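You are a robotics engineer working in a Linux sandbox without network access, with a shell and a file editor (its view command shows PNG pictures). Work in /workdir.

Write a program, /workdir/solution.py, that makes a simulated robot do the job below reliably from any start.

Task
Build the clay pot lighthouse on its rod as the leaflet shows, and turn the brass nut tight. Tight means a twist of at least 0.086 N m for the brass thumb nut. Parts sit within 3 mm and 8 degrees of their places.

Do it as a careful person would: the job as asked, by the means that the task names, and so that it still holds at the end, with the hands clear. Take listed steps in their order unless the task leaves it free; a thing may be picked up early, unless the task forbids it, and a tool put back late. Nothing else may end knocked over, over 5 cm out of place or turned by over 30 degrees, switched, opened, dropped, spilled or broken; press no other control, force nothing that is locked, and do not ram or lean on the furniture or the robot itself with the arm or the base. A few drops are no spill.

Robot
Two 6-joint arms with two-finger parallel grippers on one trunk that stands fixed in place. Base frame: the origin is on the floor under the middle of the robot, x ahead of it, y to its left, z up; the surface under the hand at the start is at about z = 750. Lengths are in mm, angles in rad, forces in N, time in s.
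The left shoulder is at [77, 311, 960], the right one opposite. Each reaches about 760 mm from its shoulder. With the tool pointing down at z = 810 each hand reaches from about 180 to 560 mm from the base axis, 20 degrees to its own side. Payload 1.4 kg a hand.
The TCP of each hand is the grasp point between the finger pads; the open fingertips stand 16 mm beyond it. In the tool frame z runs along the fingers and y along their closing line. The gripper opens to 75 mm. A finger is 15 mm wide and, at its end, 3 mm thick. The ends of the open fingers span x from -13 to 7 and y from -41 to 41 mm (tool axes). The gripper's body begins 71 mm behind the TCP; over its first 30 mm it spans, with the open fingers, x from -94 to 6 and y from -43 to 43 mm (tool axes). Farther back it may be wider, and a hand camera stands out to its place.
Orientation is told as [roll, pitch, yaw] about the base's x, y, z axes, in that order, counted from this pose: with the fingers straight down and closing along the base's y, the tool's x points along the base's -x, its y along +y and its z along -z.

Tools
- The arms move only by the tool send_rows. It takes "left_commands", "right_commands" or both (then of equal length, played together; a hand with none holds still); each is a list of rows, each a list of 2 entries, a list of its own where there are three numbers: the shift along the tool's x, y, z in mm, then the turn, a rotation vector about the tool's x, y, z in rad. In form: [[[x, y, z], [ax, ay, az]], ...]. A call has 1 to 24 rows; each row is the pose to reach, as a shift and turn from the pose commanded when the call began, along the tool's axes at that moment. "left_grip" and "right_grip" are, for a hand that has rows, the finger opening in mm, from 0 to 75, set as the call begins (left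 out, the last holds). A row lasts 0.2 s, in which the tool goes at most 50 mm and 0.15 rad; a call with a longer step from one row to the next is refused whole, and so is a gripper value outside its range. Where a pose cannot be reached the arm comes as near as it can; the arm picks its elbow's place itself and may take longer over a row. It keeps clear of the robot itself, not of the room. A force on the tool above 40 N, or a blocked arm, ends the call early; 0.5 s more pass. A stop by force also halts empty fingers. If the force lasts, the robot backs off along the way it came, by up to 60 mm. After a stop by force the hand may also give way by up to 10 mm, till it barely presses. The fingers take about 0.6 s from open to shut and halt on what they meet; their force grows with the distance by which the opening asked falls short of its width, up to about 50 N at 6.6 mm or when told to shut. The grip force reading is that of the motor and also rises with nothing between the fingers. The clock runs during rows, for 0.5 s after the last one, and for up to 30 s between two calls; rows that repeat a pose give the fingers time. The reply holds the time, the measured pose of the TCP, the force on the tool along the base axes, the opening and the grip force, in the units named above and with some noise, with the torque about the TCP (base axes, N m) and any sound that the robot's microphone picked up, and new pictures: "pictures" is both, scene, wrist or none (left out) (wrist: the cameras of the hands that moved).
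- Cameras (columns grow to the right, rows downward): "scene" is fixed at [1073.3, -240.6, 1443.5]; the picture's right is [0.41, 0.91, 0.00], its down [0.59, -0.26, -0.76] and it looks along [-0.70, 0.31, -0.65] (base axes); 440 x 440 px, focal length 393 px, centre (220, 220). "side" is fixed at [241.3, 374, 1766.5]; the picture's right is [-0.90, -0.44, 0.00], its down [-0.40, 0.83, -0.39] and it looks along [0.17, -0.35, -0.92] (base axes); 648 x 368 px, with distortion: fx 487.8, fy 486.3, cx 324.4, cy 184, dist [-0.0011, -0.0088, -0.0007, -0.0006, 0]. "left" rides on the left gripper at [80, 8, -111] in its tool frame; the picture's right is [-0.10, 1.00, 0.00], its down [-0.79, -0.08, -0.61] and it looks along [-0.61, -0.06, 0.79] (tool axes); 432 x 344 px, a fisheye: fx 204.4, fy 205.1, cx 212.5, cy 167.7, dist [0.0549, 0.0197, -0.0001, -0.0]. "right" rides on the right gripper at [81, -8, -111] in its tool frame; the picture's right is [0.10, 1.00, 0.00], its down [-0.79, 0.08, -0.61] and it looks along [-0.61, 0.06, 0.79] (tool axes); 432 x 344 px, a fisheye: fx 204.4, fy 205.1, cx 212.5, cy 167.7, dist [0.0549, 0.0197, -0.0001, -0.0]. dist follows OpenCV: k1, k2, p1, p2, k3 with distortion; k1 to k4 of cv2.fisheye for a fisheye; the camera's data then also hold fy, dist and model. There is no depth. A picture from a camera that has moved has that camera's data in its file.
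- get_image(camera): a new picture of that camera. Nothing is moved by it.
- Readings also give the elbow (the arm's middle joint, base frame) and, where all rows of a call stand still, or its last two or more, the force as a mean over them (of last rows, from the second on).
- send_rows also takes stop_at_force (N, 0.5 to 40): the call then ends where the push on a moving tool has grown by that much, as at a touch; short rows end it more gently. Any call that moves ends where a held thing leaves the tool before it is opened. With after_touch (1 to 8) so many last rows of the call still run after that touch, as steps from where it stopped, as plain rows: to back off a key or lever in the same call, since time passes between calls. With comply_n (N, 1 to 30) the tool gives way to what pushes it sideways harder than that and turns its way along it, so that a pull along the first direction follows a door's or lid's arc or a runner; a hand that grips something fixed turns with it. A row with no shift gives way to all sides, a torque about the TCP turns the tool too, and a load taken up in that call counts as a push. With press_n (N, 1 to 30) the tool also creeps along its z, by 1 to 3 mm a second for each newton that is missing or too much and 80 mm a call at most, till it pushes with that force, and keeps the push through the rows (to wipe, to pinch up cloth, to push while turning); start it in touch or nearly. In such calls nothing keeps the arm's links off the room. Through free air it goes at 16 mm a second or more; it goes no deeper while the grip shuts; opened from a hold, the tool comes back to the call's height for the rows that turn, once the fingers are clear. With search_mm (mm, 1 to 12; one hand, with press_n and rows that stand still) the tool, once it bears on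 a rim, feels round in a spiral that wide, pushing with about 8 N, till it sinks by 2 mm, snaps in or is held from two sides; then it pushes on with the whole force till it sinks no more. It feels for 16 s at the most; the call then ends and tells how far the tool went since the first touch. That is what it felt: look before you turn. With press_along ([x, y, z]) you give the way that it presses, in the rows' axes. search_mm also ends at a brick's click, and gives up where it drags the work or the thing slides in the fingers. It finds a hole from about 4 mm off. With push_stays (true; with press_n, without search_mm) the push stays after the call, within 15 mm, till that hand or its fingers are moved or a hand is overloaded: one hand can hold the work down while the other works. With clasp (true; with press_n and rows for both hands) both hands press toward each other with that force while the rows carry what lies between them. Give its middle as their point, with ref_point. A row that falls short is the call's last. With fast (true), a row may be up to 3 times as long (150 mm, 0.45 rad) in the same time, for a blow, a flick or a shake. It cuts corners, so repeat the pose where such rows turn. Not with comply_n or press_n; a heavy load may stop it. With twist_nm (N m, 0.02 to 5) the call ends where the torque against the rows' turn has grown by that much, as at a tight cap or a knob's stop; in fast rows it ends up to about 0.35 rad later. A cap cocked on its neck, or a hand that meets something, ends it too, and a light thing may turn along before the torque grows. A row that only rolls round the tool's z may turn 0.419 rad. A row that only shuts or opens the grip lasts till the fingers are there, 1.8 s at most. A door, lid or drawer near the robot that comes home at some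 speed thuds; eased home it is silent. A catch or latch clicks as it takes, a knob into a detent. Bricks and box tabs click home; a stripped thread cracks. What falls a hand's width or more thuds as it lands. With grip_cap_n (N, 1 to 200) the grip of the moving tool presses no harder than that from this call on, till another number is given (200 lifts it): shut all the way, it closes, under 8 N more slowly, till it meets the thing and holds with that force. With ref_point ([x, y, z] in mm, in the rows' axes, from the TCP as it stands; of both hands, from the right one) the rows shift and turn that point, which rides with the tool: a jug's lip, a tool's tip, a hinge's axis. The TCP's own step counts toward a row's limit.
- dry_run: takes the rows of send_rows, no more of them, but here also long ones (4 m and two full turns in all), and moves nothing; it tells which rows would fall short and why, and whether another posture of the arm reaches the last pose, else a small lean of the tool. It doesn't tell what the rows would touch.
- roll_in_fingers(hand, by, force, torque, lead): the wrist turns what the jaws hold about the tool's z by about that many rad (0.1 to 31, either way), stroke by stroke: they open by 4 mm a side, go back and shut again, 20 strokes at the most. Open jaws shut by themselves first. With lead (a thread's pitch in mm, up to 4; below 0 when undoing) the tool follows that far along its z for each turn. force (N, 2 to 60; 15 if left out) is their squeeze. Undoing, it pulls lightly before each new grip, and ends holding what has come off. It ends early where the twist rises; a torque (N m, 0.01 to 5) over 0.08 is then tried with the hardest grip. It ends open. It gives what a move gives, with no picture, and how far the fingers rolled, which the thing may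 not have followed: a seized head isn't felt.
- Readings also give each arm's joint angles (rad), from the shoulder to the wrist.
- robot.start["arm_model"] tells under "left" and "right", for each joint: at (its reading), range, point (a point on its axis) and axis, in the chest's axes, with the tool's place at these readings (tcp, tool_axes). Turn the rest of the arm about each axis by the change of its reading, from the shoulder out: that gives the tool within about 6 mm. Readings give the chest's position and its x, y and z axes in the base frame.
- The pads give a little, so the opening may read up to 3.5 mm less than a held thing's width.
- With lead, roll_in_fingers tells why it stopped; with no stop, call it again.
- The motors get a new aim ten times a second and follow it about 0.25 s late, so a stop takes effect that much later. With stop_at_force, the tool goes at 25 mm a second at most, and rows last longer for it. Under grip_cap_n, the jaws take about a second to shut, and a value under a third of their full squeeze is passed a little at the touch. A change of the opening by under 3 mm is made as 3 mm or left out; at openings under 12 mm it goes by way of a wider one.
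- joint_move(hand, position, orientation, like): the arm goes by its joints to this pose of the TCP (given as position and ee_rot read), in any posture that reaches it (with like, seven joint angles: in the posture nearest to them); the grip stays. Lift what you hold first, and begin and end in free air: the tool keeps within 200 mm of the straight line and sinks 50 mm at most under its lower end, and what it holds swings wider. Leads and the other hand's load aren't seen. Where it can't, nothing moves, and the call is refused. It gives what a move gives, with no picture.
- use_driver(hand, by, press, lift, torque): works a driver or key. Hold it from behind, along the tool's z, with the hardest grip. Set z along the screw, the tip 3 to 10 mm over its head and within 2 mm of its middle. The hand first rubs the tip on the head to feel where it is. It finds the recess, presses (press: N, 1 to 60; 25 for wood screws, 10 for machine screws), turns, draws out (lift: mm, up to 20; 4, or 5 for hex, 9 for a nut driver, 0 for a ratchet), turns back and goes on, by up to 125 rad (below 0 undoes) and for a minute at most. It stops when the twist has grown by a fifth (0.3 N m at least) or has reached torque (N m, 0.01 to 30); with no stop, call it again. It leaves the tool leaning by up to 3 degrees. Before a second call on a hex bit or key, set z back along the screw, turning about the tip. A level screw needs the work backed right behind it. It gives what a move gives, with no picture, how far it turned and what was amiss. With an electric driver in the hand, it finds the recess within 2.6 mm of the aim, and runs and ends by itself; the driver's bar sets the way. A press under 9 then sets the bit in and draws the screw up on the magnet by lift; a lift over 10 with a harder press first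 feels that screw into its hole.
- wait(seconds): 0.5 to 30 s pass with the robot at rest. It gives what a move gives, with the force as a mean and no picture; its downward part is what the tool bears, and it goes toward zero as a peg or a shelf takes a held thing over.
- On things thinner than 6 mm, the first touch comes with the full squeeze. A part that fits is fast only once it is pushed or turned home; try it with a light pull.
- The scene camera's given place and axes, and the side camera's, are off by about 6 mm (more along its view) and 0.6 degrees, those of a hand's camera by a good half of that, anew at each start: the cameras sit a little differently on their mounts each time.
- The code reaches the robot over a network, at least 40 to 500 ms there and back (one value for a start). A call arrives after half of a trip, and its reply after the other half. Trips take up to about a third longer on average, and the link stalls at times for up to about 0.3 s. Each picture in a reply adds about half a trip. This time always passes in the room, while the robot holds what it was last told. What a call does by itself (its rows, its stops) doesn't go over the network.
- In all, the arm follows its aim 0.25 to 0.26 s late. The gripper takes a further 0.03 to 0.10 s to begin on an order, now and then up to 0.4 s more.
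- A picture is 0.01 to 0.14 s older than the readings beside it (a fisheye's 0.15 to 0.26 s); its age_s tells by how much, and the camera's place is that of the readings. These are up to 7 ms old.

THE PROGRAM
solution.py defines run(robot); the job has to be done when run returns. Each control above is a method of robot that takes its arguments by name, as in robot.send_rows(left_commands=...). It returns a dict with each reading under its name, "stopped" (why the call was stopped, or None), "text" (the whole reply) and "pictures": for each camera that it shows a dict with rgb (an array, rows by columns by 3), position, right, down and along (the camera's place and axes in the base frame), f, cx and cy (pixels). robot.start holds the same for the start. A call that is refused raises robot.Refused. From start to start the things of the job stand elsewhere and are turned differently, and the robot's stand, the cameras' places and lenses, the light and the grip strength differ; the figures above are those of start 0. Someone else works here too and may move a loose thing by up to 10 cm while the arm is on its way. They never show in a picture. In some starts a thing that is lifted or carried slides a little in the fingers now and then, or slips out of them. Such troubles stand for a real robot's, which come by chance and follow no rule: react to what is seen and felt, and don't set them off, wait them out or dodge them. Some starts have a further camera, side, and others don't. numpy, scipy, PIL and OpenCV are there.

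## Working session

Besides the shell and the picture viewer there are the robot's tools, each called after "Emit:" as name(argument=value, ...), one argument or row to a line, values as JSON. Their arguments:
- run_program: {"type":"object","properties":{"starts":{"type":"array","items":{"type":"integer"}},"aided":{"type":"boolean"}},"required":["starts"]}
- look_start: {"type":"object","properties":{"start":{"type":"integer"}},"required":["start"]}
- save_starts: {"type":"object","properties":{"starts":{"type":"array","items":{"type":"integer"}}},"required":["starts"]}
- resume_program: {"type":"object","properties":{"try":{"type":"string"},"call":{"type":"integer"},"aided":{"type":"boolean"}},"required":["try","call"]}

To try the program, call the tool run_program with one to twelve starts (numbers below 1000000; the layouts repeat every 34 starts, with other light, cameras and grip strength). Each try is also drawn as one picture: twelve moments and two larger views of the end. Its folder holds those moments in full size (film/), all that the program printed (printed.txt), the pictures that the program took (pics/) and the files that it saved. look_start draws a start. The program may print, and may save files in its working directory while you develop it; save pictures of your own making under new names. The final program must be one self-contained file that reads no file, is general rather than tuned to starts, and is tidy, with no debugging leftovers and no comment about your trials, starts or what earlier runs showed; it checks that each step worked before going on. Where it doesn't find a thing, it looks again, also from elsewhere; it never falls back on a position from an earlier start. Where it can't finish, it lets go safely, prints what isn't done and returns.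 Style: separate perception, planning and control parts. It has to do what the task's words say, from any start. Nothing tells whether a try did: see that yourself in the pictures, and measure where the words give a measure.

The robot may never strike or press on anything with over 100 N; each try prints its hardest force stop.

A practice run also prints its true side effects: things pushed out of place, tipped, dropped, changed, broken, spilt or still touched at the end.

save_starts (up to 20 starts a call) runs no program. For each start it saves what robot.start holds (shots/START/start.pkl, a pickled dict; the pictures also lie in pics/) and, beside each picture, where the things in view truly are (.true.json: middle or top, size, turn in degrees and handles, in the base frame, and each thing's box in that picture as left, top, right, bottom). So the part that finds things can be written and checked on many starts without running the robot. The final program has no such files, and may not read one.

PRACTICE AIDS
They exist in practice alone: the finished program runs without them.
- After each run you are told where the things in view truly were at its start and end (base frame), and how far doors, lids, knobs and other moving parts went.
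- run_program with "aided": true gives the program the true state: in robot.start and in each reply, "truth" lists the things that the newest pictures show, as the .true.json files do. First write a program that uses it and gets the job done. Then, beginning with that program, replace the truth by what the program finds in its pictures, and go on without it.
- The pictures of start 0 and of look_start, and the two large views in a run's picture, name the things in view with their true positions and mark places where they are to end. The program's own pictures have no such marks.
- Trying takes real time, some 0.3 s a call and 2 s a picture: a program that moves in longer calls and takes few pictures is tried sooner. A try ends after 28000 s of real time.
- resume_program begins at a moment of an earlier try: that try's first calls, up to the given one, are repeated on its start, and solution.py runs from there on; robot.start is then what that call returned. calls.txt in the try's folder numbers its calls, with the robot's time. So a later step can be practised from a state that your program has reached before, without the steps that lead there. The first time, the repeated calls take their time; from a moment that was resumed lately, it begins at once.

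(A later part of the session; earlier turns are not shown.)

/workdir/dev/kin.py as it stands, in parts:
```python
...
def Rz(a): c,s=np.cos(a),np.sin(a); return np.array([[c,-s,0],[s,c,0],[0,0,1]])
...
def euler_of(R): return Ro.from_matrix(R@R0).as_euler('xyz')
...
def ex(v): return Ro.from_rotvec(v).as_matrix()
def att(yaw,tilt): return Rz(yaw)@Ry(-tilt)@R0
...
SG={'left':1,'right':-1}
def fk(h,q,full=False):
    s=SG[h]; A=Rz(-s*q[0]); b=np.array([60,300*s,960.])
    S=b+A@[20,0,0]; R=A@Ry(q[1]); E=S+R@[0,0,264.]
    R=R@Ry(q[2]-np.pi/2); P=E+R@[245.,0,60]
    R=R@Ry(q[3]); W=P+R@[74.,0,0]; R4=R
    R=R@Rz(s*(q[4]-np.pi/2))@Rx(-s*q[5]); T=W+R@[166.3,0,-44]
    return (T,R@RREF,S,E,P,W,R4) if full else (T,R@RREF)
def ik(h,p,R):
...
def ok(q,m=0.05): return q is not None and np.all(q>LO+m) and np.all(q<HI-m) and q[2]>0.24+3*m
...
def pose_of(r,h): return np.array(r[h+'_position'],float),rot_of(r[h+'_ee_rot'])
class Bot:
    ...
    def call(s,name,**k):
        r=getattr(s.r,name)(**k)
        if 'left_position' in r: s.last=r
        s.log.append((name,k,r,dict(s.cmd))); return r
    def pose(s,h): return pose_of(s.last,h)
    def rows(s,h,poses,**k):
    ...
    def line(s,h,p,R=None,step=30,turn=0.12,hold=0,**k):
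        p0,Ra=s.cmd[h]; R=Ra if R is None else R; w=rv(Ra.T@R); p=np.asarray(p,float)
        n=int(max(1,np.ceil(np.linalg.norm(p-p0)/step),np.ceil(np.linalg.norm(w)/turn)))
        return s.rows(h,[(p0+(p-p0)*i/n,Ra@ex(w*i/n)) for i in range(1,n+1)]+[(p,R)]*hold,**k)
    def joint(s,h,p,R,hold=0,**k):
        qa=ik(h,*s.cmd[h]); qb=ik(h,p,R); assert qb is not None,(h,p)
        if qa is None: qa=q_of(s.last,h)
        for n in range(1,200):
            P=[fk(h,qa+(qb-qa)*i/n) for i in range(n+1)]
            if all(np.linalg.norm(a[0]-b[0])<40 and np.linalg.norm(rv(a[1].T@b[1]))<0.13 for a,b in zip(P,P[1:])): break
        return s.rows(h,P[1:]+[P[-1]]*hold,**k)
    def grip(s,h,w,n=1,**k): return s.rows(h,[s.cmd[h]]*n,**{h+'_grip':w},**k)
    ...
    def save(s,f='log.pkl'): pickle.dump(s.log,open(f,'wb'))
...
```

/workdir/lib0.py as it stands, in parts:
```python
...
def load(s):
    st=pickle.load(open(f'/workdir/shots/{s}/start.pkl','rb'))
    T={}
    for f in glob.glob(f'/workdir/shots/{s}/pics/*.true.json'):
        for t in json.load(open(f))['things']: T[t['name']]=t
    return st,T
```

```bash
cd /workdir/dev; cat > phys.py <<'E'
from kin import *
D=np.radians
X={'left':np.array([[-0.18,0.22,-0.32,3.23,-1.21,1.79],[0,.05,.14,.68,1.57,0],[12.37,2.05,-5.24,.04,-1.51,.18]]),
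   'right':np.array([[.48,-.5,-.34,-2.45,2.73,-3.49],[0,.06,.07,.59,1.74,0],[-10.74,4.23,-1.92,.08,-.55,.48]])}
def torques(h,q):
    T,R,S,E,P,W,R4=fk(h,q,True); ax=Rz(-SG[h]*q[0])[:,1]; G=W+60*R[:,2]
    M=[((S+E)/2,1.2),(E,.3),((E+P)/2,.6),(P,.4),(W,.4),(G,.7)]
    tq=lambda o,a,ms:sum(np.cross(c-o,[0,0,-9.8e-3*m])@a for c,m in ms)
    return np.array([0,tq(S,ax,M),tq(E,ax,M[2:]),tq(P,ax,M[4:]),tq(W,SG[h]*R4[:,2],M[5:]),0])
def true(h,p,R):
    q=ik(h,p,R); x=X[h]; p,R=fk(h,q+D(x[0]+x[1]*torques(h,q))); b=np.array([60,300*SG[h],960]); B=ex(D(x[2,3:]))
    return B@(p-b)+b+x[2,:3],B@R
def read(h,p,R):
    x=X[h]; b=np.array([60,300*SG[h],960]); B=ex(D(x[2,3:])); qt=ik(h,B.T@(np.asarray(p)-b-x[2,:3])+b,B.T@R); assert qt is not None,p
    q=qt-D(x[0]); q=q-D(x[1]*torques(h,q)); assert ok(q,0.02),(p,q)
    return fk(h,q)
class TB(Bot):
    def tp(s,h): return true(h,*s.pose(h))
    def J(s,h,p,R,**k): return s.joint(h,*read(h,p,R),**k)
    def L(s,h,p,R,**k): return s.line(h,*read(h,p,R),**k)
    def T(s,n):
        t=[t for t in s.last['truth'] if t['name']==n]; return (t[0]['centre'],t[0]['yaw'],t[0]['tilt'],t[0]['foot_top_z']) if t else None
E
cd ..; cat > solution.py <<'E'
import sys; sys.path.insert(0,'/workdir/dev')
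from phys import *
def run(robot):
    b=TB(robot); h='right'
    b.joint('left',[250,420,1080],att(0,D(20)))
    b.grip(h,20,2)
    # fingertips and camera on the board
    for t in (-30,0,30,45,55,62):
        R=att(D(20),D(t)); p=np.array([540,-200,759.])
        if t<1: p=np.array([330,-200,759.])
        if t>40: R=att(D(-8),D(t)); p=np.array([585,-245,759.])
        b.J(h,p+[0,0,130],R); b.L(h,p+[0,0,55 if t>50 else 30],R)
        r=b.L(h,p+[0,0,-6],R,step=3,stop_at_force=6)
        print('board',t,r['stopped'],np.round(b.tp(h)[0]-p,1),r[h+'_force'],[l for l in r['text'].split('\n') if 'stop' in l or 'touch' in l])
        b.L(h,p+[0,0,130],R)
    rod=np.array([493,-25,972.])
    for y,t in ((32,30),(32,45),(32,55),(32,60),(32,68),(-50,-25)):
        R=att(D(y),D(t))
        try: read(h,rod+[0,0,15],R)
        except AssertionError as e: print('no',y,t,e); continue
        b.J(h,rod+[-60,-60,40],att(D(32),D(45)));b.J(h,rod+[0,0,15],R); b.L(h,rod+[0,0,-55],R)
        r=b.L(h,rod+[0,0,-160],R,step=5,stop_at_force=5,pictures='scene')
        print('rod',t,r['stopped'],np.round(b.tp(h)[0]-rod,1),r[h+'_force'],b.T('lighthouse base'))
        b.L(h,rod+[0,0,15],R)
    b.save()
E
```

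```text
(no output)
```

Emit:
run_program(
  starts=[10],
  aided=true,
)

```text
start 10: the program crashed; ended at 2 s after 2 calls; force stops 0; side effects: none; picture: runs/007_start10/film.png
truly, at the start (base frame, mm): lighthouse base middle [493.0, -25.0, 866.0], turned -172.0 degrees; large pot middle [517.0, 330.0, 789.0], turned 49.0 degrees; long spacer middle [453.0, -160.0, 779.0], turned 93.0 degrees; medium pot middle [528.0, -318.0, 784.0], turned 60.0 degrees; short spacer middle [392.0, -86.0, 775.0], turned 116.0 degrees; small pot middle [350.0, 302.0, 779.0], turned -148.0 degrees; railed gallery middle [437.0, -327.0, 767.0], turned 16.0 degrees; lantern middle [438.0, 307.0, 772.0], turned 4.0 degrees; lantern roof middle [304.0, 69.0, 768.0], turned -68.0 degrees; brass thumb nut middle [371.0, -304.0, 768.0], turned -25.0 degrees; statice sprig middle [591.0, 449.0, 793.0], turned 180.0 degrees; bunny tail middle [604.0, 473.0, 799.0], turned 180.0 degrees; green project board middle [451.0, 24.0, 754.0], turned -87.0 degrees; cotton boll middle [598.0, 487.0, 791.0], turned 180.0 degrees; straw flower middle [620.0, 454.0, 799.0], turned 180.0 degrees; dried flower pot middle [612.0, 462.0, 770.0], turned 180.0 degrees
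truly, at the end (base frame, mm): lighthouse base middle [493.0, -25.0, 866.0], turned -172.0 degrees; large pot middle [517.0, 330.0, 789.0], turned 49.0 degrees; long spacer middle [453.0, -160.0, 779.0], turned 93.0 degrees; medium pot middle [528.0, -318.0, 784.0], turned 60.0 degrees; short spacer middle [392.0, -86.0, 775.0], turned 116.0 degrees; small pot middle [350.0, 302.0, 779.0], turned -148.0 degrees; railed gallery middle [437.0, -327.0, 767.0], turned 16.0 degrees; lantern middle [438.0, 307.0, 772.0], turned 4.0 degrees; lantern roof middle [304.0, 69.0, 768.0], turned -68.0 degrees; brass thumb nut middle [371.0, -304.0, 768.0], turned -25.0 degrees; green project board middle [451.0, 24.0, 754.0], turned -87.0 degrees; statice sprig middle [591.0, 449.0, 793.0], turned 180.0 degrees; bunny tail middle [604.0, 473.0, 799.0], turned 180.0 degrees
Traceback (most recent call last):
  File "solution.py", line 12, in run
    b.J(h,p+[0,0,130],R); b.L(h,p+[0,0,55 if t>50 else 30],R)
    ~~~^^^^^^^^^^^^^^^^^
  File "/workdir/dev/phys.py", line 19, in J
    def J(s,h,p,R,**k): return s.joint(h,*read(h,p,R),**k)
                                          ~~~~^^^^^^^
  File "/workdir/dev/phys.py", line 15, in read
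    q=qt-D(x[0]); q=q-D(x[1]*torques(h,q)); assert ok(q,0.02),(p,q)
                                                   ~~^^^^^^^^
AssertionError: (array([ 330., -200.,  889.]), array([0.31767455, 0.81841441, 1.26408512, 1.64237873, 1.52848436,
       0.04733324]))
```

```bash
cd /workdir/dev; cat > fake.py <<'E'
import sys,pickle,runpy; sys.path.insert(0,'/workdir/dev')
from kin import *
class Fake:
    def __init__(s,st): s.start=st; s.r=dict(st); s.c={h:pose_of(st,h) for h in SG}
    def send_rows(s,**k):
        for h in SG:
            if h+'_commands' in k:
                d,w=k[h+'_commands'][-1]; p,R=s.c[h]; s.c[h]=(p+R@d,R@ex(w))
                s.r[h+'_position']=list(s.c[h][0]); s.r[h+'_ee_rot']=list(euler_of(s.c[h][1]))
        return dict(s.r)
    def get_image(s,camera): return {'pictures':s.start['pictures'],'truth':s.start['truth']}
    def wait(s,**k): return dict(s.r)
    roll_in_fingers=wait
st=pickle.load(open('/workdir/runs/006_start10/log.pkl','rb'))[0][2]
import os; os.chdir('/tmp')
runpy.run_path('/workdir/solution.py')['run'](Fake(st))
E
cd ..; sed -i 's/if t<1: p=np.array(\[330,-200,759.\])/if t<1: p=np.array([330,-200,759.]); R=att(D(80 if t<0 else 20),D(t))/; s/(-50,-25))/(110,-30))/' solution.py; python3 dev/fake.py 2>&1 | tail -15 | cut -c1-150
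```

```text
board -30 None [-0. -0. -6.] [0.5, -0.4, 0.7] []
board 0 None [-0.1 -0.  -6. ] [0.5, -0.4, 0.7] []
board 30 None [-0.1 -0.  -6. ] [0.5, -0.4, 0.7] []
board 45 None [-0.1 -0.  -6.1] [0.5, -0.4, 0.7] []
board 55 None [-0.1 -0.  -6.1] [0.5, -0.4, 0.7] []
board 62 None [-0.1 -0.  -6.1] [0.5, -0.4, 0.7] []
rod 30 None [-1.0e-01 -0.0e+00 -1.6e+02] [0.5, -0.4, 0.7] ([493.0, -25.0, 866.0], -172.0, 0, [759.0, 972.0])
rod 45 None [-1.000e-01 -0.000e+00 -1.601e+02] [0.5, -0.4, 0.7] ([493.0, -25.0, 866.0], -172.0, 0, [759.0, 972.0])
rod 55 None [-1.000e-01 -0.000e+00 -1.601e+02] [0.5, -0.4, 0.7] ([493.0, -25.0, 866.0], -172.0, 0, [759.0, 972.0])
rod 60 None [  -0.    -0.  -160.1] [0.5, -0.4, 0.7] ([493.0, -25.0, 866.0], -172.0, 0, [759.0, 972.0])
rod 68 None [  -0.    -0.  -160.1] [0.5, -0.4, 0.7] ([493.0, -25.0, 866.0], -172.0, 0, [759.0, 972.0])
no 110 -30 [493. -25. 987.]
```

Emit:
run_program(
  starts=[10],
  aided=true,
)

```text
start 10: the program ran to its end; ended at 96 s after 51 calls; force stops 0; side effects: none; picture: runs/008_start10/film.png
truly, at the start (base frame, mm): lighthouse base middle [493.0, -25.0, 866.0], turned -172.0 degrees; large pot middle [517.0, 330.0, 789.0], turned 49.0 degrees; long spacer middle [453.0, -160.0, 779.0], turned 93.0 degrees; medium pot middle [528.0, -318.0, 784.0], turned 60.0 degrees; short spacer middle [392.0, -86.0, 775.0], turned 116.0 degrees; small pot middle [350.0, 302.0, 779.0], turned -148.0 degrees; railed gallery middle [437.0, -327.0, 767.0], turned 16.0 degrees; lantern middle [438.0, 307.0, 772.0], turned 4.0 degrees; lantern roof middle [304.0, 69.0, 768.0], turned -68.0 degrees; brass thumb nut middle [371.0, -304.0, 768.0], turned -25.0 degrees; statice sprig middle [591.0,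 449.0, 793.0], turned 180.0 degrees; bunny tail middle [604.0, 473.0, 799.0], turned 180.0 degrees; green project board middle [451.0, 24.0, 754.0], turned -87.0 degrees; cotton boll middle [598.0, 487.0, 791.0], turned 180.0 degrees; straw flower middle [620.0, 454.0, 799.0], turned 180.0 degrees; dried flower pot middle [612.0, 462.0, 770.0], turned 180.0 degrees
truly, at the end (base frame, mm): lighthouse base middle [493.0, -25.0, 866.0], turned -172.0 degrees; large pot middle [517.0, 330.0, 789.0], turned 49.0 degrees; long spacer middle [454.0, -160.0, 779.0], turned 93.0 degrees; medium pot middle [528.0, -318.0, 784.0], turned 60.0 degrees; short spacer middle [392.0, -86.0, 775.0], turned 116.0 degrees; small pot middle [350.0, 302.0, 779.0], turned -148.0 degrees; railed gallery middle [437.0, -327.0, 767.0], turned 16.0 degrees; lantern middle [438.0, 307.0, 772.0], turned 4.0 degrees; lantern roof middle [304.0, 69.0, 768.0], turned -68.0 degrees; brass thumb nut middle [371.0, -304.0, 768.0], turned -25.0 degrees; green project board middle [451.0, 24.0, 754.0], turned -87.0 degrees; pot lighthouse leaflet middle [758.0, -66.0, 883.0], turned -89.0 degrees; statice sprig middle [591.0, 449.0, 793.0], turned 180.0 degrees; small cotton boll middle [587.0, 459.0, 788.0], turned 180.0 degrees; bunny tail middle [604.0, 473.0, 799.0], turned 180.0 degrees
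row 10 (right hand): the force on the tool changed by as much as was asked; the commanded pose now lies on the row's line, as far along as the tool got"]
board 45 None [15.1  3.3 14.4] [0.4, -0.6, 3.0] []
!! right stopped in row 19 (right hand): the force on the tool changed by as much as was asked; the commanded pose now lies on the row's line, as far along as the tool got []
board 55 stopped in row 19 (right hand): the force on the tool changed by as much as was asked; the commanded pose now lies on the row's line, as far along as the tool got [ 1.7 -0.6 13.9] [0.9, 0.3, 0.1] ["stopped in row 19 (right hand): the force on the tool changed by as much as was asked; the commanded pose now lies on the row's line, as far along as the tool got"]
!! right stopped in row 12 (right hand): the force on the tool changed by as much as was asked; the commanded pose now lies on the row's line, as far along as the tool got []
board 62 stopped in row 12 (right hand): the force on the tool changed by as much as was asked; the commanded pose now lies on the row's line, as far along as the tool got [-3.2  1.  31. ] [0.0, 0.2, 0.0] ["stopped in row 12 (right hand): the force on the tool changed by as much as was asked; the commanded pose now lies on the row's line, as far along as the tool got"]
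!! right stopped in row 7 (right hand): the force on the tool changed by as much as was asked; the commanded pose now lies on the row's line, as far along as the tool got []
rod 30 stopped in row 7 (right hand): the force on the tool changed by as much as was asked; the commanded pose now lies on the row's line, as far along as the tool got [  7.1   5.9 -68.3] [-1.0, -1.7, 2.2] ([494.0, -24.0, 866.0], -172.0, 0, [759.0, 974.0])
!! right stopped in row 14 (right hand): the force on the tool changed by as much as was asked; the commanded pose now lies on the row's line, as far along as the tool got []
rod 45 stopped in row 14 (right hand): the force on the tool changed by as much as was asked; the commanded pose now lies on the row's line, as far along as the tool got [ 13.6   8.1 -83.7] [0.5, 0.2, 2.0] ([496.0, -23.0, 868.0], -172.0, 2, [758.0, 977.0])
rod 55 None [  -6.1   -1.1 -159.9] [0.2, -0.3, 0.7] ([493.0, -25.0, 866.0], -172.0, 0, [759.0, 973.0])
rod 60 None [  -6.8   -1.4 -162. ] [-0.5, -0.2, 1.1] ([493.0, -25.0, 866.0], -172.0, 0, [759.0, 972.0])
rod 68 None [  -6.8   -2.5 -162.5] [0.1, 0.5, 1.2] ([493.0, -25.0, 866.0], -172.0, 0, [759.0, 972.0])
no 110 -30 [493. -25. 987.]
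```

```bash
cd /workdir/dev; cat > t4.py <<'E'
from phys import *
L=pickle.load(open('../runs/008_start10/log.pkl','rb'))
for n,k,r,c in L[3:]:
    p,R=true('right',*pose_of(r,'right')); pc,Rc=true('right',*c['right'])
    print(r['time'],len(k['right_commands']),k.get('stop_at_force'),(r['stopped'] or '')[:18],np.round(p,1),np.round(p-pc,1),np.round(np.degrees(rv(R@Rc.T)),1),'tilt',round(np.degrees(np.arcsin(-R[2,0]))),r['right_force'])
E
python3 t4.py
```

```text
5.5 12 None  [ 330.1 -199.6  889.4] [0.1 0.4 0.4] [ 0.3 -0.2 -0.4] tilt -30 [-0.4, -0.1, -0.2]
6.9 4 None  [ 331.6 -199.9  789.5] [1.7 0.2 0.5] [ 0.4 -0.2 -0.4] tilt -30 [-1.2, 0.0, 0.4]
9.2 12 6 stopped in row 8 ( [ 330.7 -200.2  777.2] [ 0.7 -0.2 24.2] [-0.2  0.  -0.1] tilt -30 [-1.2, -0.2, -0.2]
10.6 4 None  [ 328.  -201.3  885. ] [-1.9 -1.3 -4. ] [-0.2  0.1 -0. ] tilt -30 [0.2, -1.5, -0.8]
13.2 10 None  [ 328.5 -200.8  886.1] [-1.5 -0.8 -2.9] [-0.2  0.4  0.3] tilt 0 [0.4, 0.8, -0.1]
14.7 4 None  [ 329.8 -200.4  788.8] [-0.1 -0.4 -0.2] [ 0.  -0.2  0.3] tilt 0 [0.4, -0.1, 0.6]
17.0 12 6 stopped in row 9 ( [ 328.4 -199.5  775.2] [-1.5  0.5 22.3] [-0.1 -0.   0.3] tilt 0 [0.9, -0.6, -0.5]
18.4 4 None  [ 330.1 -200.7  884.3] [ 0.1 -0.7 -4.7] [ 0.1  0.1 -0. ] tilt 0 [-0.2, -0.2, 0.0]
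20.2 6 None  [ 539.8 -198.9  889.9] [-0.1  1.1  0.9] [ 0.2  0.1 -0.6] tilt 30 [-1.7, 0.0, -0.7]
21.6 4 None  [ 541.5 -200.2  790.7] [ 1.6 -0.2  1.7] [ 0.2 -0.1 -0.5] tilt 30 [-0.1, 0.1, 0.6]
24.3 13 6 stopped in row 10  [ 543.8 -199.2  776. ] [ 3.9  0.8 23. ] [ 0.3 -0.8 -0.5] tilt 31 [0.5, -0.4, -0.7]
25.7 4 None  [ 538.6 -201.2  882.9] [-1.4 -1.1 -6.1] [-0.   0.4  0. ] tilt 30 [0.5, 0.7, -0.7]
27.3 5 None  [ 584.6 -243.3  885.8] [-0.4  1.7 -3.2] [-0.2  0.6  0.5] tilt 44 [1.0, -0.8, 0.8]
28.7 4 None  [ 586.6 -241.6  792.2] [1.6 3.4 3.3] [-0.  -0.2  0.6] tilt 45 [-0.7, -0.5, 1.3]
31.9 13 6  [ 600.1 -241.7  773.4] [15.2  3.3 20.4] [ 0.3 -4.   0.3] tilt 49 [0.4, -0.6, 3.0]
33.5 5 None  [ 583.6 -244.8  881.5] [-1.4  0.2 -7.4] [-0.2  0.4  0.4] tilt 45 [0.3, 0.4, 0.0]
34.5 2 None  [ 584.4 -246.4  883.7] [-0.6 -1.4 -5.3] [0.4 0.6 0.2] tilt 54 [1.4, 0.6, -1.0]
35.8 3 None  [ 586.  -244.8  814.2] [1.1 0.3 0.2] [ 0.2 -0.   0.2] tilt 55 [-0.1, 0.6, 0.5]
40.1 21 6 stopped in row 19  [ 586.7 -245.6  772.9] [ 1.8 -0.6 19.9] [ 0.3 -0.1  0.1] tilt 55 [0.9, 0.3, 0.1]
41.5 4 None  [ 581.9 -244.7  882.2] [-3.   0.3 -6.8] [-0.1  0.3  0.1] tilt 55 [2.3, 0.6, -1.8]
42.3 1 None  [ 583.5 -244.1  883.5] [-1.4  0.9 -5.5] [0.2 0.6 0.2] tilt 61 [1.6, -0.3, 0.0]
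43.5 3 None  [ 581.4 -243.7  815.3] [-3.5  1.3  1.3] [0.2 0.  0.1] tilt 62 [0.3, -0.4, 1.6]
46.6 21 6 stopped in row 12  [ 581.8 -244.   790. ] [-3.1  1.  37.1] [0.1 0.4 0.2] tilt 62 [0.0, 0.2, 0.0]
48.0 4 None  [ 585.1 -243.9  885.6] [ 0.2  1.1 -3.4] [-0.2 -0.1  0. ] tilt 62 [-1.7, -0.8, 0.0]
50.0 7 None  [ 432.7  -83.  1007.5] [-0.3  2.  -4.4] [-0.5 -0.  -0.5] tilt 45 [0.5, -0.4, -1.0]
51.2 3 None  [493.6 -25.6 984.6] [ 0.6 -0.6 -2.4] [-0.5 -0.3 -0.1] tilt 30 [-3.0, -2.3, -1.7]
52.4 3 None  [494.1 -22.1 912. ] [ 1.2  2.9 -4.9] [-0.4 -0.2 -0. ] tilt 30 [1.4, 0.0, -0.1]
54.4 22 5 stopped in row 7 ( [500.1 -19.1 903.7] [ 7.1  5.9 91.8] [ 0.7 -2.  -0. ] tilt 32 [-1.0, -1.7, 2.2]
55.6 3 None  [490.1 -24.7 986.1] [-2.9  0.3 -0.9] [-0.3 -0.  -0.2] tilt 30 [-2.1, -2.0, -0.2]
56.9 3 None  [ 432.9  -83.8 1010.5] [-0.1  1.2 -1.5] [-0.5  0.6  0. ] tilt 44 [1.5, 0.4, 0.4]
58.1 3 None  [489.4 -26.4 982.8] [-3.5 -1.4 -4.2] [-0.5  1.   0.4] tilt 44 [-1.3, -1.1, -0.7]
59.3 3 None  [491.3 -26.6 916.8] [-1.7 -1.5 -0.1] [-0.1  0.3  0.1] tilt 45 [3.0, 1.5, 1.6]
62.6 22 5 stopped in row 14  [506.6 -16.9 888.3] [13.7  8.2 76.4] [ 3.  -4.4  0.1] tilt 50 [0.5, 0.2, 2.0]
64.1 4 None  [490.1 -24.5 977. ] [-2.8  0.5 -9.9] [-1.   1.8  0.3] tilt 43 [-1.2, 0.1, -1.0]
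65.3 3 None  [ 434.4  -83.6 1010. ] [ 1.4  1.5 -2. ] [-0.9  1.   0.1] tilt 44 [0.7, 0.5, -0.6]
66.5 3 None  [489.4 -26.7 982.6] [-3.6 -1.6 -4.4] [-1.   1.4  0.1] tilt 53 [0.7, -0.3, -0.1]
67.7 3 None  [488.8 -25.2 914.9] [-4.2 -0.2 -2.1] [-0.8  1.   0.2] tilt 54 [0.5, 0.4, 0.9]
72.7 22 5  [486.9 -26.1 812.1] [-6.1 -1.1  0.2] [-0.7  0.8  0.2] tilt 54 [0.2, -0.3, 0.7]
74.6 6 None  [490.5 -26.3 978.9] [-2.5 -1.3 -8.1] [-1.1  1.4 -0. ] tilt 53 [0.4, 0.9, -1.2]
75.8 3 None  [ 433.1  -84.1 1008.9] [ 0.2  0.9 -3.1] [-1.1  1.2  0.2] tilt 43 [0.7, 1.0, 0.2]
77.0 3 None  [491.2 -24.7 985.7] [-1.8  0.3 -1.3] [-0.9  1.2  0.4] tilt 59 [-1.0, -0.4, 0.2]
78.2 3 None  [489.1 -25.1 915.2] [-3.8 -0.  -1.8] [-0.9  1.1  0.3] tilt 59 [-0.4, 0.0, 0.2]
83.2 22 5  [486.2 -26.4 810. ] [-6.8 -1.4 -2. ] [-0.9  1.1  0.4] tilt 59 [-0.5, -0.2, 1.1]
85.1 6 None  [490.6 -26.3 977.7] [-2.4 -1.3 -9.3] [-1.1  1.6  0.3] tilt 58 [-1.1, -0.3, 0.0]
86.3 3 None  [ 432.5  -84.6 1005.6] [-0.4  0.4 -6.4] [-1.1  1.2  0. ] tilt 43 [1.5, 0.3, 0.0]
87.7 4 None  [490.3 -23.7 985.7] [-2.7  1.3 -1.3] [-0.8  1.1  0.3] tilt 67 [0.0, 0.9, 0.7]
88.9 3 None  [488.4 -26.2 916.2] [-4.6 -1.2 -0.7] [-0.9  1.2  0.2] tilt 66 [0.6, 1.4, 0.9]
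93.9 22 5  [486.2 -27.5 809.5] [-6.8 -2.5 -2.4] [-0.9  1.2  0.2] tilt 67 [0.1, 0.5, 1.2]
95.8 6 None  [490.1 -24.7 977. ] [ -2.8   0.3 -10. ] [-1.2  1.5  0.1] tilt 66 [-0.9, -0.8, -0.9]
```

```bash
cd /workdir; cat > solution.py <<'E'
import sys; sys.path.insert(0,'/workdir/dev')
from phys import *
np.set_printoptions(precision=1,suppress=True,linewidth=200)
def run(robot):
    b=TB(robot); h='right'
    b.joint('left',[250,420,1080],att(0,D(20)))
    p=np.array([493,-120,1000.]); R=att(D(25),D(50))
    def e(tag,tg):
        a,A=b.pose(h); print(tag,b.last['time'],a-tg[0],1000*(ik(h,a,A)-ik(h,*tg)),'cmd',1000*(ik(h,*b.cmd[h])-ik(h,*tg)))
    tg=read(h,p,R); q0=ik(h,*tg)
    for d in ([0,0,60],[0,0,-60]):
        b.J(h,p+d,R); b.L(h,p,R); e('arrive',tg)
        for s in (.5,1,2,4): b.call('wait',seconds=s); e(' wait',tg)
    for d in ([0,0,60],[0,0,-60],[30,40,0]):
        b.J(h,p+d,R); b.L(h,p,R); e('arrive',tg)
        for i in range(5):
            b.rows(h,[fk(h,ik(h,*b.cmd[h])+q0-ik(h,*b.pose(h)))]); e(' servo',tg)
    for d in ([0,0,60],[0,0,-60]):
      for rep in (1,2):
        b.J(h,p+d,R); b.L(h,p,R); e('arrive',tg)
        A=np.array([.012,.02,.02,.03,.03,.03])*[1,1,-1,1,1,1]; n=20//rep
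        b.rows(h,[fk(h,q0+A*(-1)**i*(1-i/n)) for i in range(n+1) for _ in range(rep)]); e(' dither',tg)
    for i in range(4): b.rows(h,[fk(h,q0+np.array([.03,.03,.03,.05,.05,.05])*(-1)**i)]*2); e(' rev',fk(h,q0+np.array([.03,.03,.03,.05,.05,.05])*(-1)**i))
    b.save()
E
python3 dev/fake.py 2>&1 | tail -1 | cut -c1-150
```

```text
 rev 0.0 [0. 0. 0.] [-0.  0. -0.  0. -0. -0.] cmd [0. 0. 0. 0. 0. 0.]
```

Emit:
run_program(
  starts=[10],
  aided=true,
)

```text
start 10: the program crashed; ended at 75 s after 48 calls; force stops 0; side effects: none; picture: runs/009_start10/film.png
truly, at the start (base frame, mm): lighthouse base middle [493.0, -25.0, 866.0], turned -172.0 degrees; large pot middle [517.0, 330.0, 789.0], turned 49.0 degrees; long spacer middle [453.0, -160.0, 779.0], turned 93.0 degrees; medium pot middle [528.0, -318.0, 784.0], turned 60.0 degrees; short spacer middle [392.0, -86.0, 775.0], turned 116.0 degrees; small pot middle [350.0, 302.0, 779.0], turned -148.0 degrees; railed gallery middle [437.0, -327.0, 767.0], turned 16.0 degrees; lantern middle [438.0, 307.0, 772.0], turned 4.0 degrees; lantern roof middle [304.0, 69.0, 768.0], turned -68.0 degrees; brass thumb nut middle [371.0, -304.0, 768.0], turned -25.0 degrees; statice sprig middle [591.0, 449.0, 793.0], turned 180.0 degrees; bunny tail middle [604.0, 473.0, 799.0], turned 180.0 degrees; green project board middle [451.0, 24.0, 754.0], turned -87.0 degrees; cotton boll middle [598.0, 487.0, 791.0], turned 180.0 degrees; straw flower middle [620.0, 454.0, 799.0], turned 180.0 degrees; dried flower pot middle [612.0, 462.0, 770.0], turned 180.0 degrees
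truly, at the end (base frame, mm): lighthouse base middle [493.0, -25.0, 866.0], turned -172.0 degrees; large pot middle [517.0, 330.0, 789.0], turned 49.0 degrees; long spacer middle [453.0, -160.0, 779.0], turned 93.0 degrees; medium pot middle [528.0, -318.0, 784.0], turned 60.0 degrees; short spacer middle [392.0, -86.0, 775.0], turned 116.0 degrees; small pot middle [350.0, 302.0, 779.0], turned -148.0 degrees; railed gallery middle [437.0, -327.0, 767.0], turned 16.0 degrees; lantern middle [438.0, 307.0, 772.0], turned 4.0 degrees; lantern roof middle [304.0, 69.0, 768.0], turned -68.0 degrees; brass thumb nut middle [371.0, -304.0, 768.0], turned -25.0 degrees; green project board middle [451.0, 24.0, 754.0], turned -87.0 degrees; pot lighthouse leaflet middle [758.0, -66.0, 883.0], turned -89.0 degrees; statice sprig middle [591.0, 449.0, 793.0], turned 180.0 degrees
2.4] cmd [-5.  -3.7  5.2 -1.7 -4.2  1.4]
 servo 39.2 [-0.3  0.  -0. ] [-1.4 -1.7  3.1 -2.7 -3.2  5.7] cmd [-2.7 -3.1  4.7 -5.5  1.8  3.8]
arrive 41.2 [ 1.4  1.  -0.5] [  2.8  11.7 -17.   13.3   6.8   6. ] cmd [0. 0. 0. 0. 0. 0.]
 servo 42.0 [-0.7  0.3 -1.4] [ 1.5  1.1  2.   0.6  0.6 -1.9] cmd [ -2.8 -11.7  17.  -13.3  -6.8  -6. ]
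 servo 42.8 [ 0.  -0.3 -0.8] [ -1.6  -4.7  13.4 -16.   -3.3  -2. ] cmd [ -4.3 -12.8  15.  -13.8  -7.4  -4.1]
 servo 43.6 [-1.4 -0.7 -1.4] [ 0.1 -4.8 10.9 -5.5  1.1 -1.5] cmd [-2.8 -8.1  1.6  2.1 -4.1 -2.1]
 servo 44.4 [ 0.6 -0.6  3.3] [-2.2 -4.9 -2.9  0.7 -2.5 -3.2] cmd [-2.9 -3.3 -9.3  7.6 -5.2 -0.6]
 servo 45.2 [ 0.6 -0.4  3. ] [-2.7 -3.3 -4.6  2.5 -4.7 -1.5] cmd [-0.7  1.6 -6.4  6.9 -2.6  2.5]
arrive 47.5 [ 0.8 -0.3  2.4] [-1.8 -2.3 -3.5  0.4 -2.  -0.8] cmd [-0.  0. -0.  0.  0. -0.]
 dither 52.3 [ 0.1  0.  -0.2] [-1.3  2.8 -4.3  4.9 -3.3  1. ] cmd [ 0.  0. -0. -0.  0.  0.]
arrive 54.5 [-1.4  1.1  0.1] [ 1.8 -1.1 -0.7  5.  -3.5  1.8] cmd [-0.  0. -0.  0.  0. -0.]
 dither 59.5 [ 0.3  0.4 -0.5] [ 0.4  0.2  3.4 -6.1 -0.5  0.7] cmd [ 0.  0. -0. -0.  0.  0.]
arrive 61.7 [-0.3  0.4 -4.4] [  0.6   4.1  10.7 -11.3  -1.1   0.3] cmd [0. 0. 0. 0. 0. 0.]
 dither 66.5 [-0.5  0.4 -0.3] [ 1.9 -0.9  2.  -0.8  2.6  1.8] cmd [ 0.  0. -0. -0.  0.  0.]
arrive 68.7 [ 0.   0.5 -3.3] [ 1.7  4.5  5.7 -6.9  2.4  1.7] cmd [0. 0. 0. 0. 0. 0.]
 dither 73.8 [-0.8  0.1 -0.6] [ 1.4 -0.1  0.4  3.2  1.7  0.1] cmd [ 0.  0. -0. -0.  0.  0.]
 rev 74.8 [0.4 2.6 3.1] [ 3.8 -5.8  1.6 -8.8 -2.5  3.5] cmd [0. 0. 0. 0. 0. 0.]
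Traceback (most recent call last):
  File "solution.py", line 23, in run
    for i in range(4): b.rows(h,[fk(h,q0+np.array([.03,.03,.03,.05,.05,.05])*(-1)**i)]*2); e(' rev',fk(h,q0+np.array([.03,.03,.03,.05,.05,.05])*(-1)**i))
                       ~~~~~~^^^^^^^^^^^^^^^^^^^^^^^^^^^^^^^^^^^^^^^^^^^^^^^^^^^^^^^^^^^^
  File "/workdir/dev/kin.py", line 48, in rows
    r=s.call('send_rows',**{h+'_commands':rows},**k)
  File "/workdir/dev/kin.py", line 39, in call
    r=getattr(s.r,name)(**k)
Refused: row 1 steps farther than a row can; nothing moved
```

```bash
cd /workdir; cat $(ls -d runs/* | tail -1)/printed.txt
```

```text
arrive 4.6 [-0.9 -0.6  1.3] [-0.6 -3.7 -1.4  6.5  0.2  1.5] cmd [-0.  0. -0.  0.  0. -0.]
 wait 5.7 [-1.  -0.7  1.3] [-0.8 -4.2 -0.8  6.4  0.1  1.4] cmd [-0.  0. -0.  0.  0. -0.]
 wait 7.3 [-1.  -0.7  1.3] [-0.8 -4.2 -0.8  6.4  0.1  1.4] cmd [-0.  0. -0.  0.  0. -0.]
 wait 9.9 [-1.  -0.7  1.2] [-0.8 -4.1 -0.5  6.   0.1  1.4] cmd [-0.  0. -0.  0.  0. -0.]
 wait 14.5 [-1.1 -0.7  1.1] [-0.7 -4.4  0.3  5.5  0.2  1.4] cmd [-0.  0. -0.  0.  0. -0.]
arrive 16.7 [ 0.3  0.3 -4.6] [ 0.   7.4  6.3 -8.3 -0.8  0.6] cmd [0. 0. 0. 0. 0. 0.]
 wait 17.8 [ 0.4  0.4 -4.6] [ 0.2  7.9  5.7 -8.2 -0.7  0.7] cmd [0. 0. 0. 0. 0. 0.]
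 wait 19.4 [ 0.4  0.4 -4.5] [ 0.2  7.8  5.4 -7.8 -0.7  0.7] cmd [0. 0. 0. 0. 0. 0.]
 wait 22.0 [ 0.4  0.4 -4.4] [ 0.2  7.8  5.  -7.4 -0.7  0.7] cmd [0. 0. 0. 0. 0. 0.]
 wait 26.6 [ 0.5  0.5 -4.1] [ 0.4  6.8  6.2 -9.6 -0.6  0.8] cmd [0. 0. 0. 0. 0. 0.]
arrive 28.9 [0.7 0.3 2. ] [-0.2 -0.4 -5.4  2.2 -0.9  0.3] cmd [-0.  0. -0.  0.  0. -0.]
 servo 29.7 [-0.1 -0.5 -1.6] [-1.1 -0.7  7.6 -7.6 -0.1  1.1] cmd [ 0.2  0.4  5.4 -2.2  0.9 -0.3]
 servo 30.5 [-0.4  0.  -1.6] [-0.  -0.9  8.  -7.6 -0.8  0.5] cmd [ 1.3  1.  -2.2  5.4  1.  -1.4]
 servo 31.3 [ 0.2 -0.5  1.4] [-1.   0.5 -7.1  8.4 -0.  -1.5] cmd [  1.3   2.  -10.2  13.    1.8  -1.9]
 servo 32.1 [0.3 1.4 1.3] [ 3.6  1.9 -7.3  4.7  3.4  1.6] cmd [ 2.3  1.5 -3.1  4.6  1.8 -0.3]
 servo 32.9 [-0.4 -1.  -1.1] [-1.2 -0.1  2.5  1.   1.8  1.1] cmd [-1.3 -0.4  4.2 -0.1 -1.6 -1.9]
arrive 35.1 [ 0.8  0.2 -3.5] [ 0.6  9.7 -2.2 -0.1  2.6  1. ] cmd [0. 0. 0. 0. 0. 0.]
 servo 35.9 [0.2 0.4 1.8] [ 2.2 -2.1 -2.6  1.1  4.9  1.9] cmd [-0.6 -9.7  2.2  0.1 -2.6 -1. ]
 servo 36.8 [0.3 0.2 1.6] [-0.5 -1.4 -2.7  1.  -2.8 -3.3] cmd [-2.9 -7.5  4.8 -1.  -7.5 -3. ]
 servo 37.6 [-1.   1.   0.2] [ 2.7 -2.4  2.4 -0.3 -0.5 -1.1] cmd [-2.4 -6.1  7.5 -2.  -4.7  0.3]
 servo 38.4 [-0.8 -0.5 -0.4] [-2.3 -0.6  0.5  3.9 -6.  -2.4] cmd [-5.  -3.7  5.2 -1.7 -4.2  1.4]
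 servo 39.2 [-0.3  0.  -0. ] [-1.4 -1.7  3.1 -2.7 -3.2  5.7] cmd [-2.7 -3.1  4.7 -5.5  1.8  3.8]
arrive 41.2 [ 1.4  1.  -0.5] [  2.8  11.7 -17.   13.3   6.8   6. ] cmd [0. 0. 0. 0. 0. 0.]
 servo 42.0 [-0.7  0.3 -1.4] [ 1.5  1.1  2.   0.6  0.6 -1.9] cmd [ -2.8 -11.7  17.  -13.3  -6.8  -6. ]
 servo 42.8 [ 0.  -0.3 -0.8] [ -1.6  -4.7  13.4 -16.   -3.3  -2. ] cmd [ -4.3 -12.8  15.  -13.8  -7.4  -4.1]
 servo 43.6 [-1.4 -0.7 -1.4] [ 0.1 -4.8 10.9 -5.5  1.1 -1.5] cmd [-2.8 -8.1  1.6  2.1 -4.1 -2.1]
 servo 44.4 [ 0.6 -0.6  3.3] [-2.2 -4.9 -2.9  0.7 -2.5 -3.2] cmd [-2.9 -3.3 -9.3  7.6 -5.2 -0.6]
 servo 45.2 [ 0.6 -0.4  3. ] [-2.7 -3.3 -4.6  2.5 -4.7 -1.5] cmd [-0.7  1.6 -6.4  6.9 -2.6  2.5]
arrive 47.5 [ 0.8 -0.3  2.4] [-1.8 -2.3 -3.5  0.4 -2.  -0.8] cmd [-0.  0. -0.  0.  0. -0.]
 dither 52.3 [ 0.1  0.  -0.2] [-1.3  2.8 -4.3  4.9 -3.3  1. ] cmd [ 0.  0. -0. -0.  0.  0.]
arrive 54.5 [-1.4  1.1  0.1] [ 1.8 -1.1 -0.7  5.  -3.5  1.8] cmd [-0.  0. -0.  0.  0. -0.]
 dither 59.5 [ 0.3  0.4 -0.5] [ 0.4  0.2  3.4 -6.1 -0.5  0.7] cmd [ 0.  0. -0. -0.  0.  0.]
arrive 61.7 [-0.3  0.4 -4.4] [  0.6   4.1  10.7 -11.3  -1.1   0.3] cmd [0. 0. 0. 0. 0. 0.]
 dither 66.5 [-0.5  0.4 -0.3] [ 1.9 -0.9  2.  -0.8  2.6  1.8] cmd [ 0.  0. -0. -0.  0.  0.]
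arrive 68.7 [ 0.   0.5 -3.3] [ 1.7  4.5  5.7 -6.9  2.4  1.7] cmd [0. 0. 0. 0. 0. 0.]
 dither 73.8 [-0.8  0.1 -0.6] [ 1.4 -0.1  0.4  3.2  1.7  0.1] cmd [ 0.  0. -0. -0.  0.  0.]
 rev 74.8 [0.4 2.6 3.1] [ 3.8 -5.8  1.6 -8.8 -2.5  3.5] cmd [0. 0. 0. 0. 0. 0.]
Traceback (most recent call last):
  File "solution.py", line 23, in run
    for i in range(4): b.rows(h,[fk(h,q0+np.array([.03,.03,.03,.05,.05,.05])*(-1)**i)]*2); e(' rev',fk(h,q0+np.array([.03,.03,.03,.05,.05,.05])*(-1)**i))
                       ~~~~~~^^^^^^^^^^^^^^^^^^^^^^^^^^^^^^^^^^^^^^^^^^^^^^^^^^^^^^^^^^^^
  File "/workdir/dev/kin.py", line 48, in rows
    r=s.call('send_rows',**{h+'_commands':rows},**k)
  File "/workdir/dev/kin.py", line 39, in call
    r=getattr(s.r,name)(**k)
Refused: row 1 steps farther than a row can; nothing moved
```

```bash
cd /workdir; cat > solution.py <<'E'
import sys; sys.path.insert(0,'/workdir/dev')
from phys import *
np.set_printoptions(precision=1,suppress=True,linewidth=200)
def run(robot):
    b=TB(robot); h='right'
    b.joint('left',[250,420,1080],att(0,D(20)))
    def S(p,R,tol=0.7,n=6,**k):
        b.L(h,p,R,**k)
        for i in range(n):
            e=p-b.tp(h)[0]
            if np.linalg.norm(e*[1,1,.4])<tol: break
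            b.line(h,b.cmd[h][0]+0.6*e)
    def extra(r): return [l for l in r['text'].split('\n') if not l.startswith(('left_','right_','chest','time'))]
    rod=np.array([492.8,-25.1,972.]); Rr=att(D(32),D(40))
    def pick(c,R,w):
        b.J(h,c+[0,0,120],R,right_grip=50); S(c+[0,0,30],R); S(c,R,step=10); b.grip(h,0,1,grip_cap_n=w); b.rep(h,'grip'); b.L(h,c+[0,0,100],R,pictures='wrist')
        b.L(h,rod+[-60,-80,60],Rr); b.rep(h,'lifted')
    pick(np.array([452.7,-159.8,759+36.]),att(D(20),D(40)),15)
    S(rod+[0,0,45],Rr,pictures='wrist'); b.img('scene'); b.call('wait',seconds=.5); print(b.tp(h)[0],b.T('long spacer'))
    off=np.array(b.T('long spacer')[0])-b.tp(h)[0]; print('off',off)
    side=np.array([-np.sin(D(32)),np.cos(D(32)),0]); fw=np.array([side[1],-side[0],0])
    for o in [0*side,side,-side,2*side,-2*side,3*side,-3*side,2*fw,-2*fw,4*fw,-4*fw]:
        p=rod+[0,0,20.5]-off+o
        S(p+[0,0,12],Rr); S(p+[0,0,4],Rr,tol=.5,step=3); a=b.tp(h)[0]-p
        b.line(h,b.cmd[h][0]-[0,0,14],step=2); print('o',o,'before',a,'after',b.tp(h)[0]-p,b.T('long spacer'),b.T('lighthouse base'),b.last['right_force'])
    S(rod+[0,0,50],Rr)
    c=np.array([452.7,-159.8,759+37.]); R=att(D(20),D(40)); b.L(h,c+[0,0,220],R); b.L(h,c+[0,0,20],R); S(c,R,step=5); b.grip(h,50); b.L(h,c+[0,0,100],R)
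    pick(np.array([371.2,-303.9,759+18.]),att(D(0),D(40)),15)
    S(rod+[0,0,35],Rr,pictures='wrist'); b.img('scene'); b.call('wait',seconds=.5); N='brass thumb nut'; print(b.tp(h)[0],b.T(N))
    off=np.array(b.T(N)[0])-b.tp(h)[0]; print('off',off)
    p=rod+[0,0,9]-off; S(p+[0,0,4],Rr,tol=.5,step=3)
    for i in range(4):
        r=b.line(h,b.cmd[h][0]-[0,0,4],step=2); print('down',b.tp(h)[0]-p,b.T(N),b.T('lighthouse base'),r['right_force'],extra(r))
    p[2]=b.tp(h)[0][2]-4
    def orbit(y0,y1,pp):
        n=int(abs(y1-y0)/4); return b.rows(h,[read(h,rod*[1,1,0]+[0,0,pp[2]]+Rz(D(y-32))@((pp-rod)*[1,1,0]),att(D(y),D(40))) for y in np.linspace(y0,y1,n+1)[1:]])
    r=orbit(32,-8,p); print('turn',b.tp(h)[0]-p,b.T(N),b.T('lighthouse base'),r['right_force'],r['right_moment'],extra(r))
    for i in range(8):
        r=b.grip(h,36); print('open',b.T(N),extra(r)); orbit(-8,72,p+[0,0,3]); b.grip(h,0); r=orbit(72,-8,p)
        print('turn',b.tp(h)[0]-p,b.T(N),b.T('lighthouse base'),r['right_force'],r['right_moment'],extra(r))
        p[2]=b.T(N)[0][2]-off[2]-2
    b.grip(h,40); b.line(h,b.cmd[h][0]+[0,0,40],pictures='both')
    b.save()
E
python3 dev/fake.py 2>&1 | tail -4 | cut -c1-150
```

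```text
  File "/workdir/dev/phys.py", line 14, in read
    x=X[h]; b=np.array([60,300*SG[h],960]); B=ex(D(x[2,3:])); qt=ik(h,B.T@(np.asarray(p)-b-x[2,:3])+b,B.T@R); assert qt is not None,p
                                                                                                                     ^^^^^^^^^^^^^^
AssertionError: [ 532.6  109.8 1242.5]
```

Emit:
run_program(
  starts=[10],
  aided=true,
)

```text
start 10: the program crashed; ended at 252 s after 188 calls; force stops 0; side effects: none; picture: runs/010_start10/film.png
truly, at the start (base frame, mm): lighthouse base middle [493.0, -25.0, 866.0], turned -172.0 degrees; large pot middle [517.0, 330.0, 789.0], turned 49.0 degrees; long spacer middle [453.0, -160.0, 779.0], turned 93.0 degrees; medium pot middle [528.0, -318.0, 784.0], turned 60.0 degrees; short spacer middle [392.0, -86.0, 775.0], turned 116.0 degrees; small pot middle [350.0, 302.0, 779.0], turned -148.0 degrees; railed gallery middle [437.0, -327.0, 767.0], turned 16.0 degrees; lantern middle [438.0, 307.0, 772.0], turned 4.0 degrees; lantern roof middle [304.0, 69.0, 768.0], turned -68.0 degrees; brass thumb nut middle [371.0, -304.0, 768.0], turned -25.0 degrees; statice sprig middle [591.0, 449.0, 793.0], turned 180.0 degrees; bunny tail middle [604.0, 473.0, 799.0], turned 180.0 degrees; green project board middle [451.0, 24.0, 754.0], turned -87.0 degrees; cotton boll middle [598.0, 487.0, 791.0], turned 180.0 degrees; straw flower middle [620.0, 454.0, 799.0], turned 180.0 degrees; dried flower pot middle [612.0, 462.0, 770.0], turned 180.0 degrees
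truly, at the end (base frame, mm): lighthouse base middle [491.0, -27.0, 866.0], turned 157.0 degrees; large pot middle [517.0, 330.0, 789.0], turned 49.0 degrees; long spacer middle [449.0, -161.0, 779.0], turned 95.0 degrees; medium pot middle [528.0, -318.0, 784.0], turned 60.0 degrees; short spacer middle [392.0, -86.0, 775.0], turned 116.0 degrees; small pot middle [350.0, 302.0, 779.0], turned -148.0 degrees; railed gallery middle [437.0, -327.0, 767.0], turned 16.0 degrees; lantern middle [438.0, 307.0, 772.0], turned 4.0 degrees; lantern roof middle [304.0, 69.0, 768.0], turned -68.0 degrees; brass thumb nut middle [491.0, -27.0, 978.0], turned -96.0 degrees; green project board middle [451.0, 24.0, 754.0], turned -87.0 degrees; pot lighthouse leaflet middle [758.0, -66.0, 883.0], turned -89.0 degrees; statice sprig middle [591.0, 449.0, 793.0], turned 180.0 degrees
([491.0, -27.0, 978.0], -74.0, 0, [969.0, 987.0]) ([491.0, -27.0, 866.0], 159.0, 0, [759.0, 972.0]) [-1.7, -2.4, -0.2] [0.01, 0.0, 0.03] ["right joints allow a turn about the tool's z of: [1.222, -2.793]"]
open ([491.0, -27.0, 978.0], -74.0, 0, [969.0, 987.0]) ["right joints allow a turn about the tool's z of: [1.222, -2.793]"]
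turn [4.3 6.6 6.2] ([490.0, -29.0, 978.0], -75.0, 1, [969.0, 987.0]) ([490.0, -28.0, 866.0], 159.0, 1, [759.0, 974.0]) [-0.1, -0.6, 0.0] [0.04, -0.03, 0.0] ["right joints allow a turn about the tool's z of: [1.222, -2.793]"]
open ([488.0, -44.0, 981.0], -78.0, 4, [971.0, 991.0]) ["right joints allow a turn about the tool's z of: [1.222, -2.793]"]
!! right stopped in row 8 (right hand): the held thing left the tool; the commanded pose is now the measured one []
turn [6.7 5.7 7. ] ([491.0, -27.0, 978.0], -96.0, 0, [969.0, 987.0]) ([491.0, -27.0, 866.0], 157.0, 0, [759.0, 972.0]) [0.2, 0.1, 0.3] [0.0, 0.01, 0.0] ["right joints allow a turn about the tool's z of: [2.094, -1.92]", 'stopped in row 8 (right hand): the held thing left the tool; the commanded pose is now the measured one']
open ([491.0, -27.0, 978.0], -96.0, 0, [969.0, 987.0]) ["right joints allow a turn about the tool's z of: [2.094, -1.92]"]
Traceback (most recent call last):
  File "solution.py", line 39, in run
    r=b.grip(h,36); print('open',b.T(N),extra(r)); orbit(-8,72,p+[0,0,3]); b.grip(h,0); r=orbit(72,-8,p)
                                                   ~~~~~^^^^^^^^^^^^^^^^^
  File "solution.py", line 36, in orbit
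    n=int(abs(y1-y0)/4); return b.rows(h,[read(h,rod*[1,1,0]+[0,0,pp[2]]+Rz(D(y-32))@((pp-rod)*[1,1,0]),att(D(y),D(40))) for y in np.linspace(y0,y1,n+1)[1:]])
                                ~~~~~~^^^^^^^^^^^^^^^^^^^^^^^^^^^^^^^^^^^^^^^^^^^^^^^^^^^^^^^^^^^^^^^^^^^^^^^^^^^^^^^^^^^^^^^^^^^^^^^^^^^^^^^^^^^^^^^^^^^^^^^^
  File "/workdir/dev/kin.py", line 48, in rows
    r=s.call('send_rows',**{h+'_commands':rows},**k)
  File "/workdir/dev/kin.py", line 39, in call
    r=getattr(s.r,name)(**k)
Refused: row 1 steps farther than a row can; nothing moved
```

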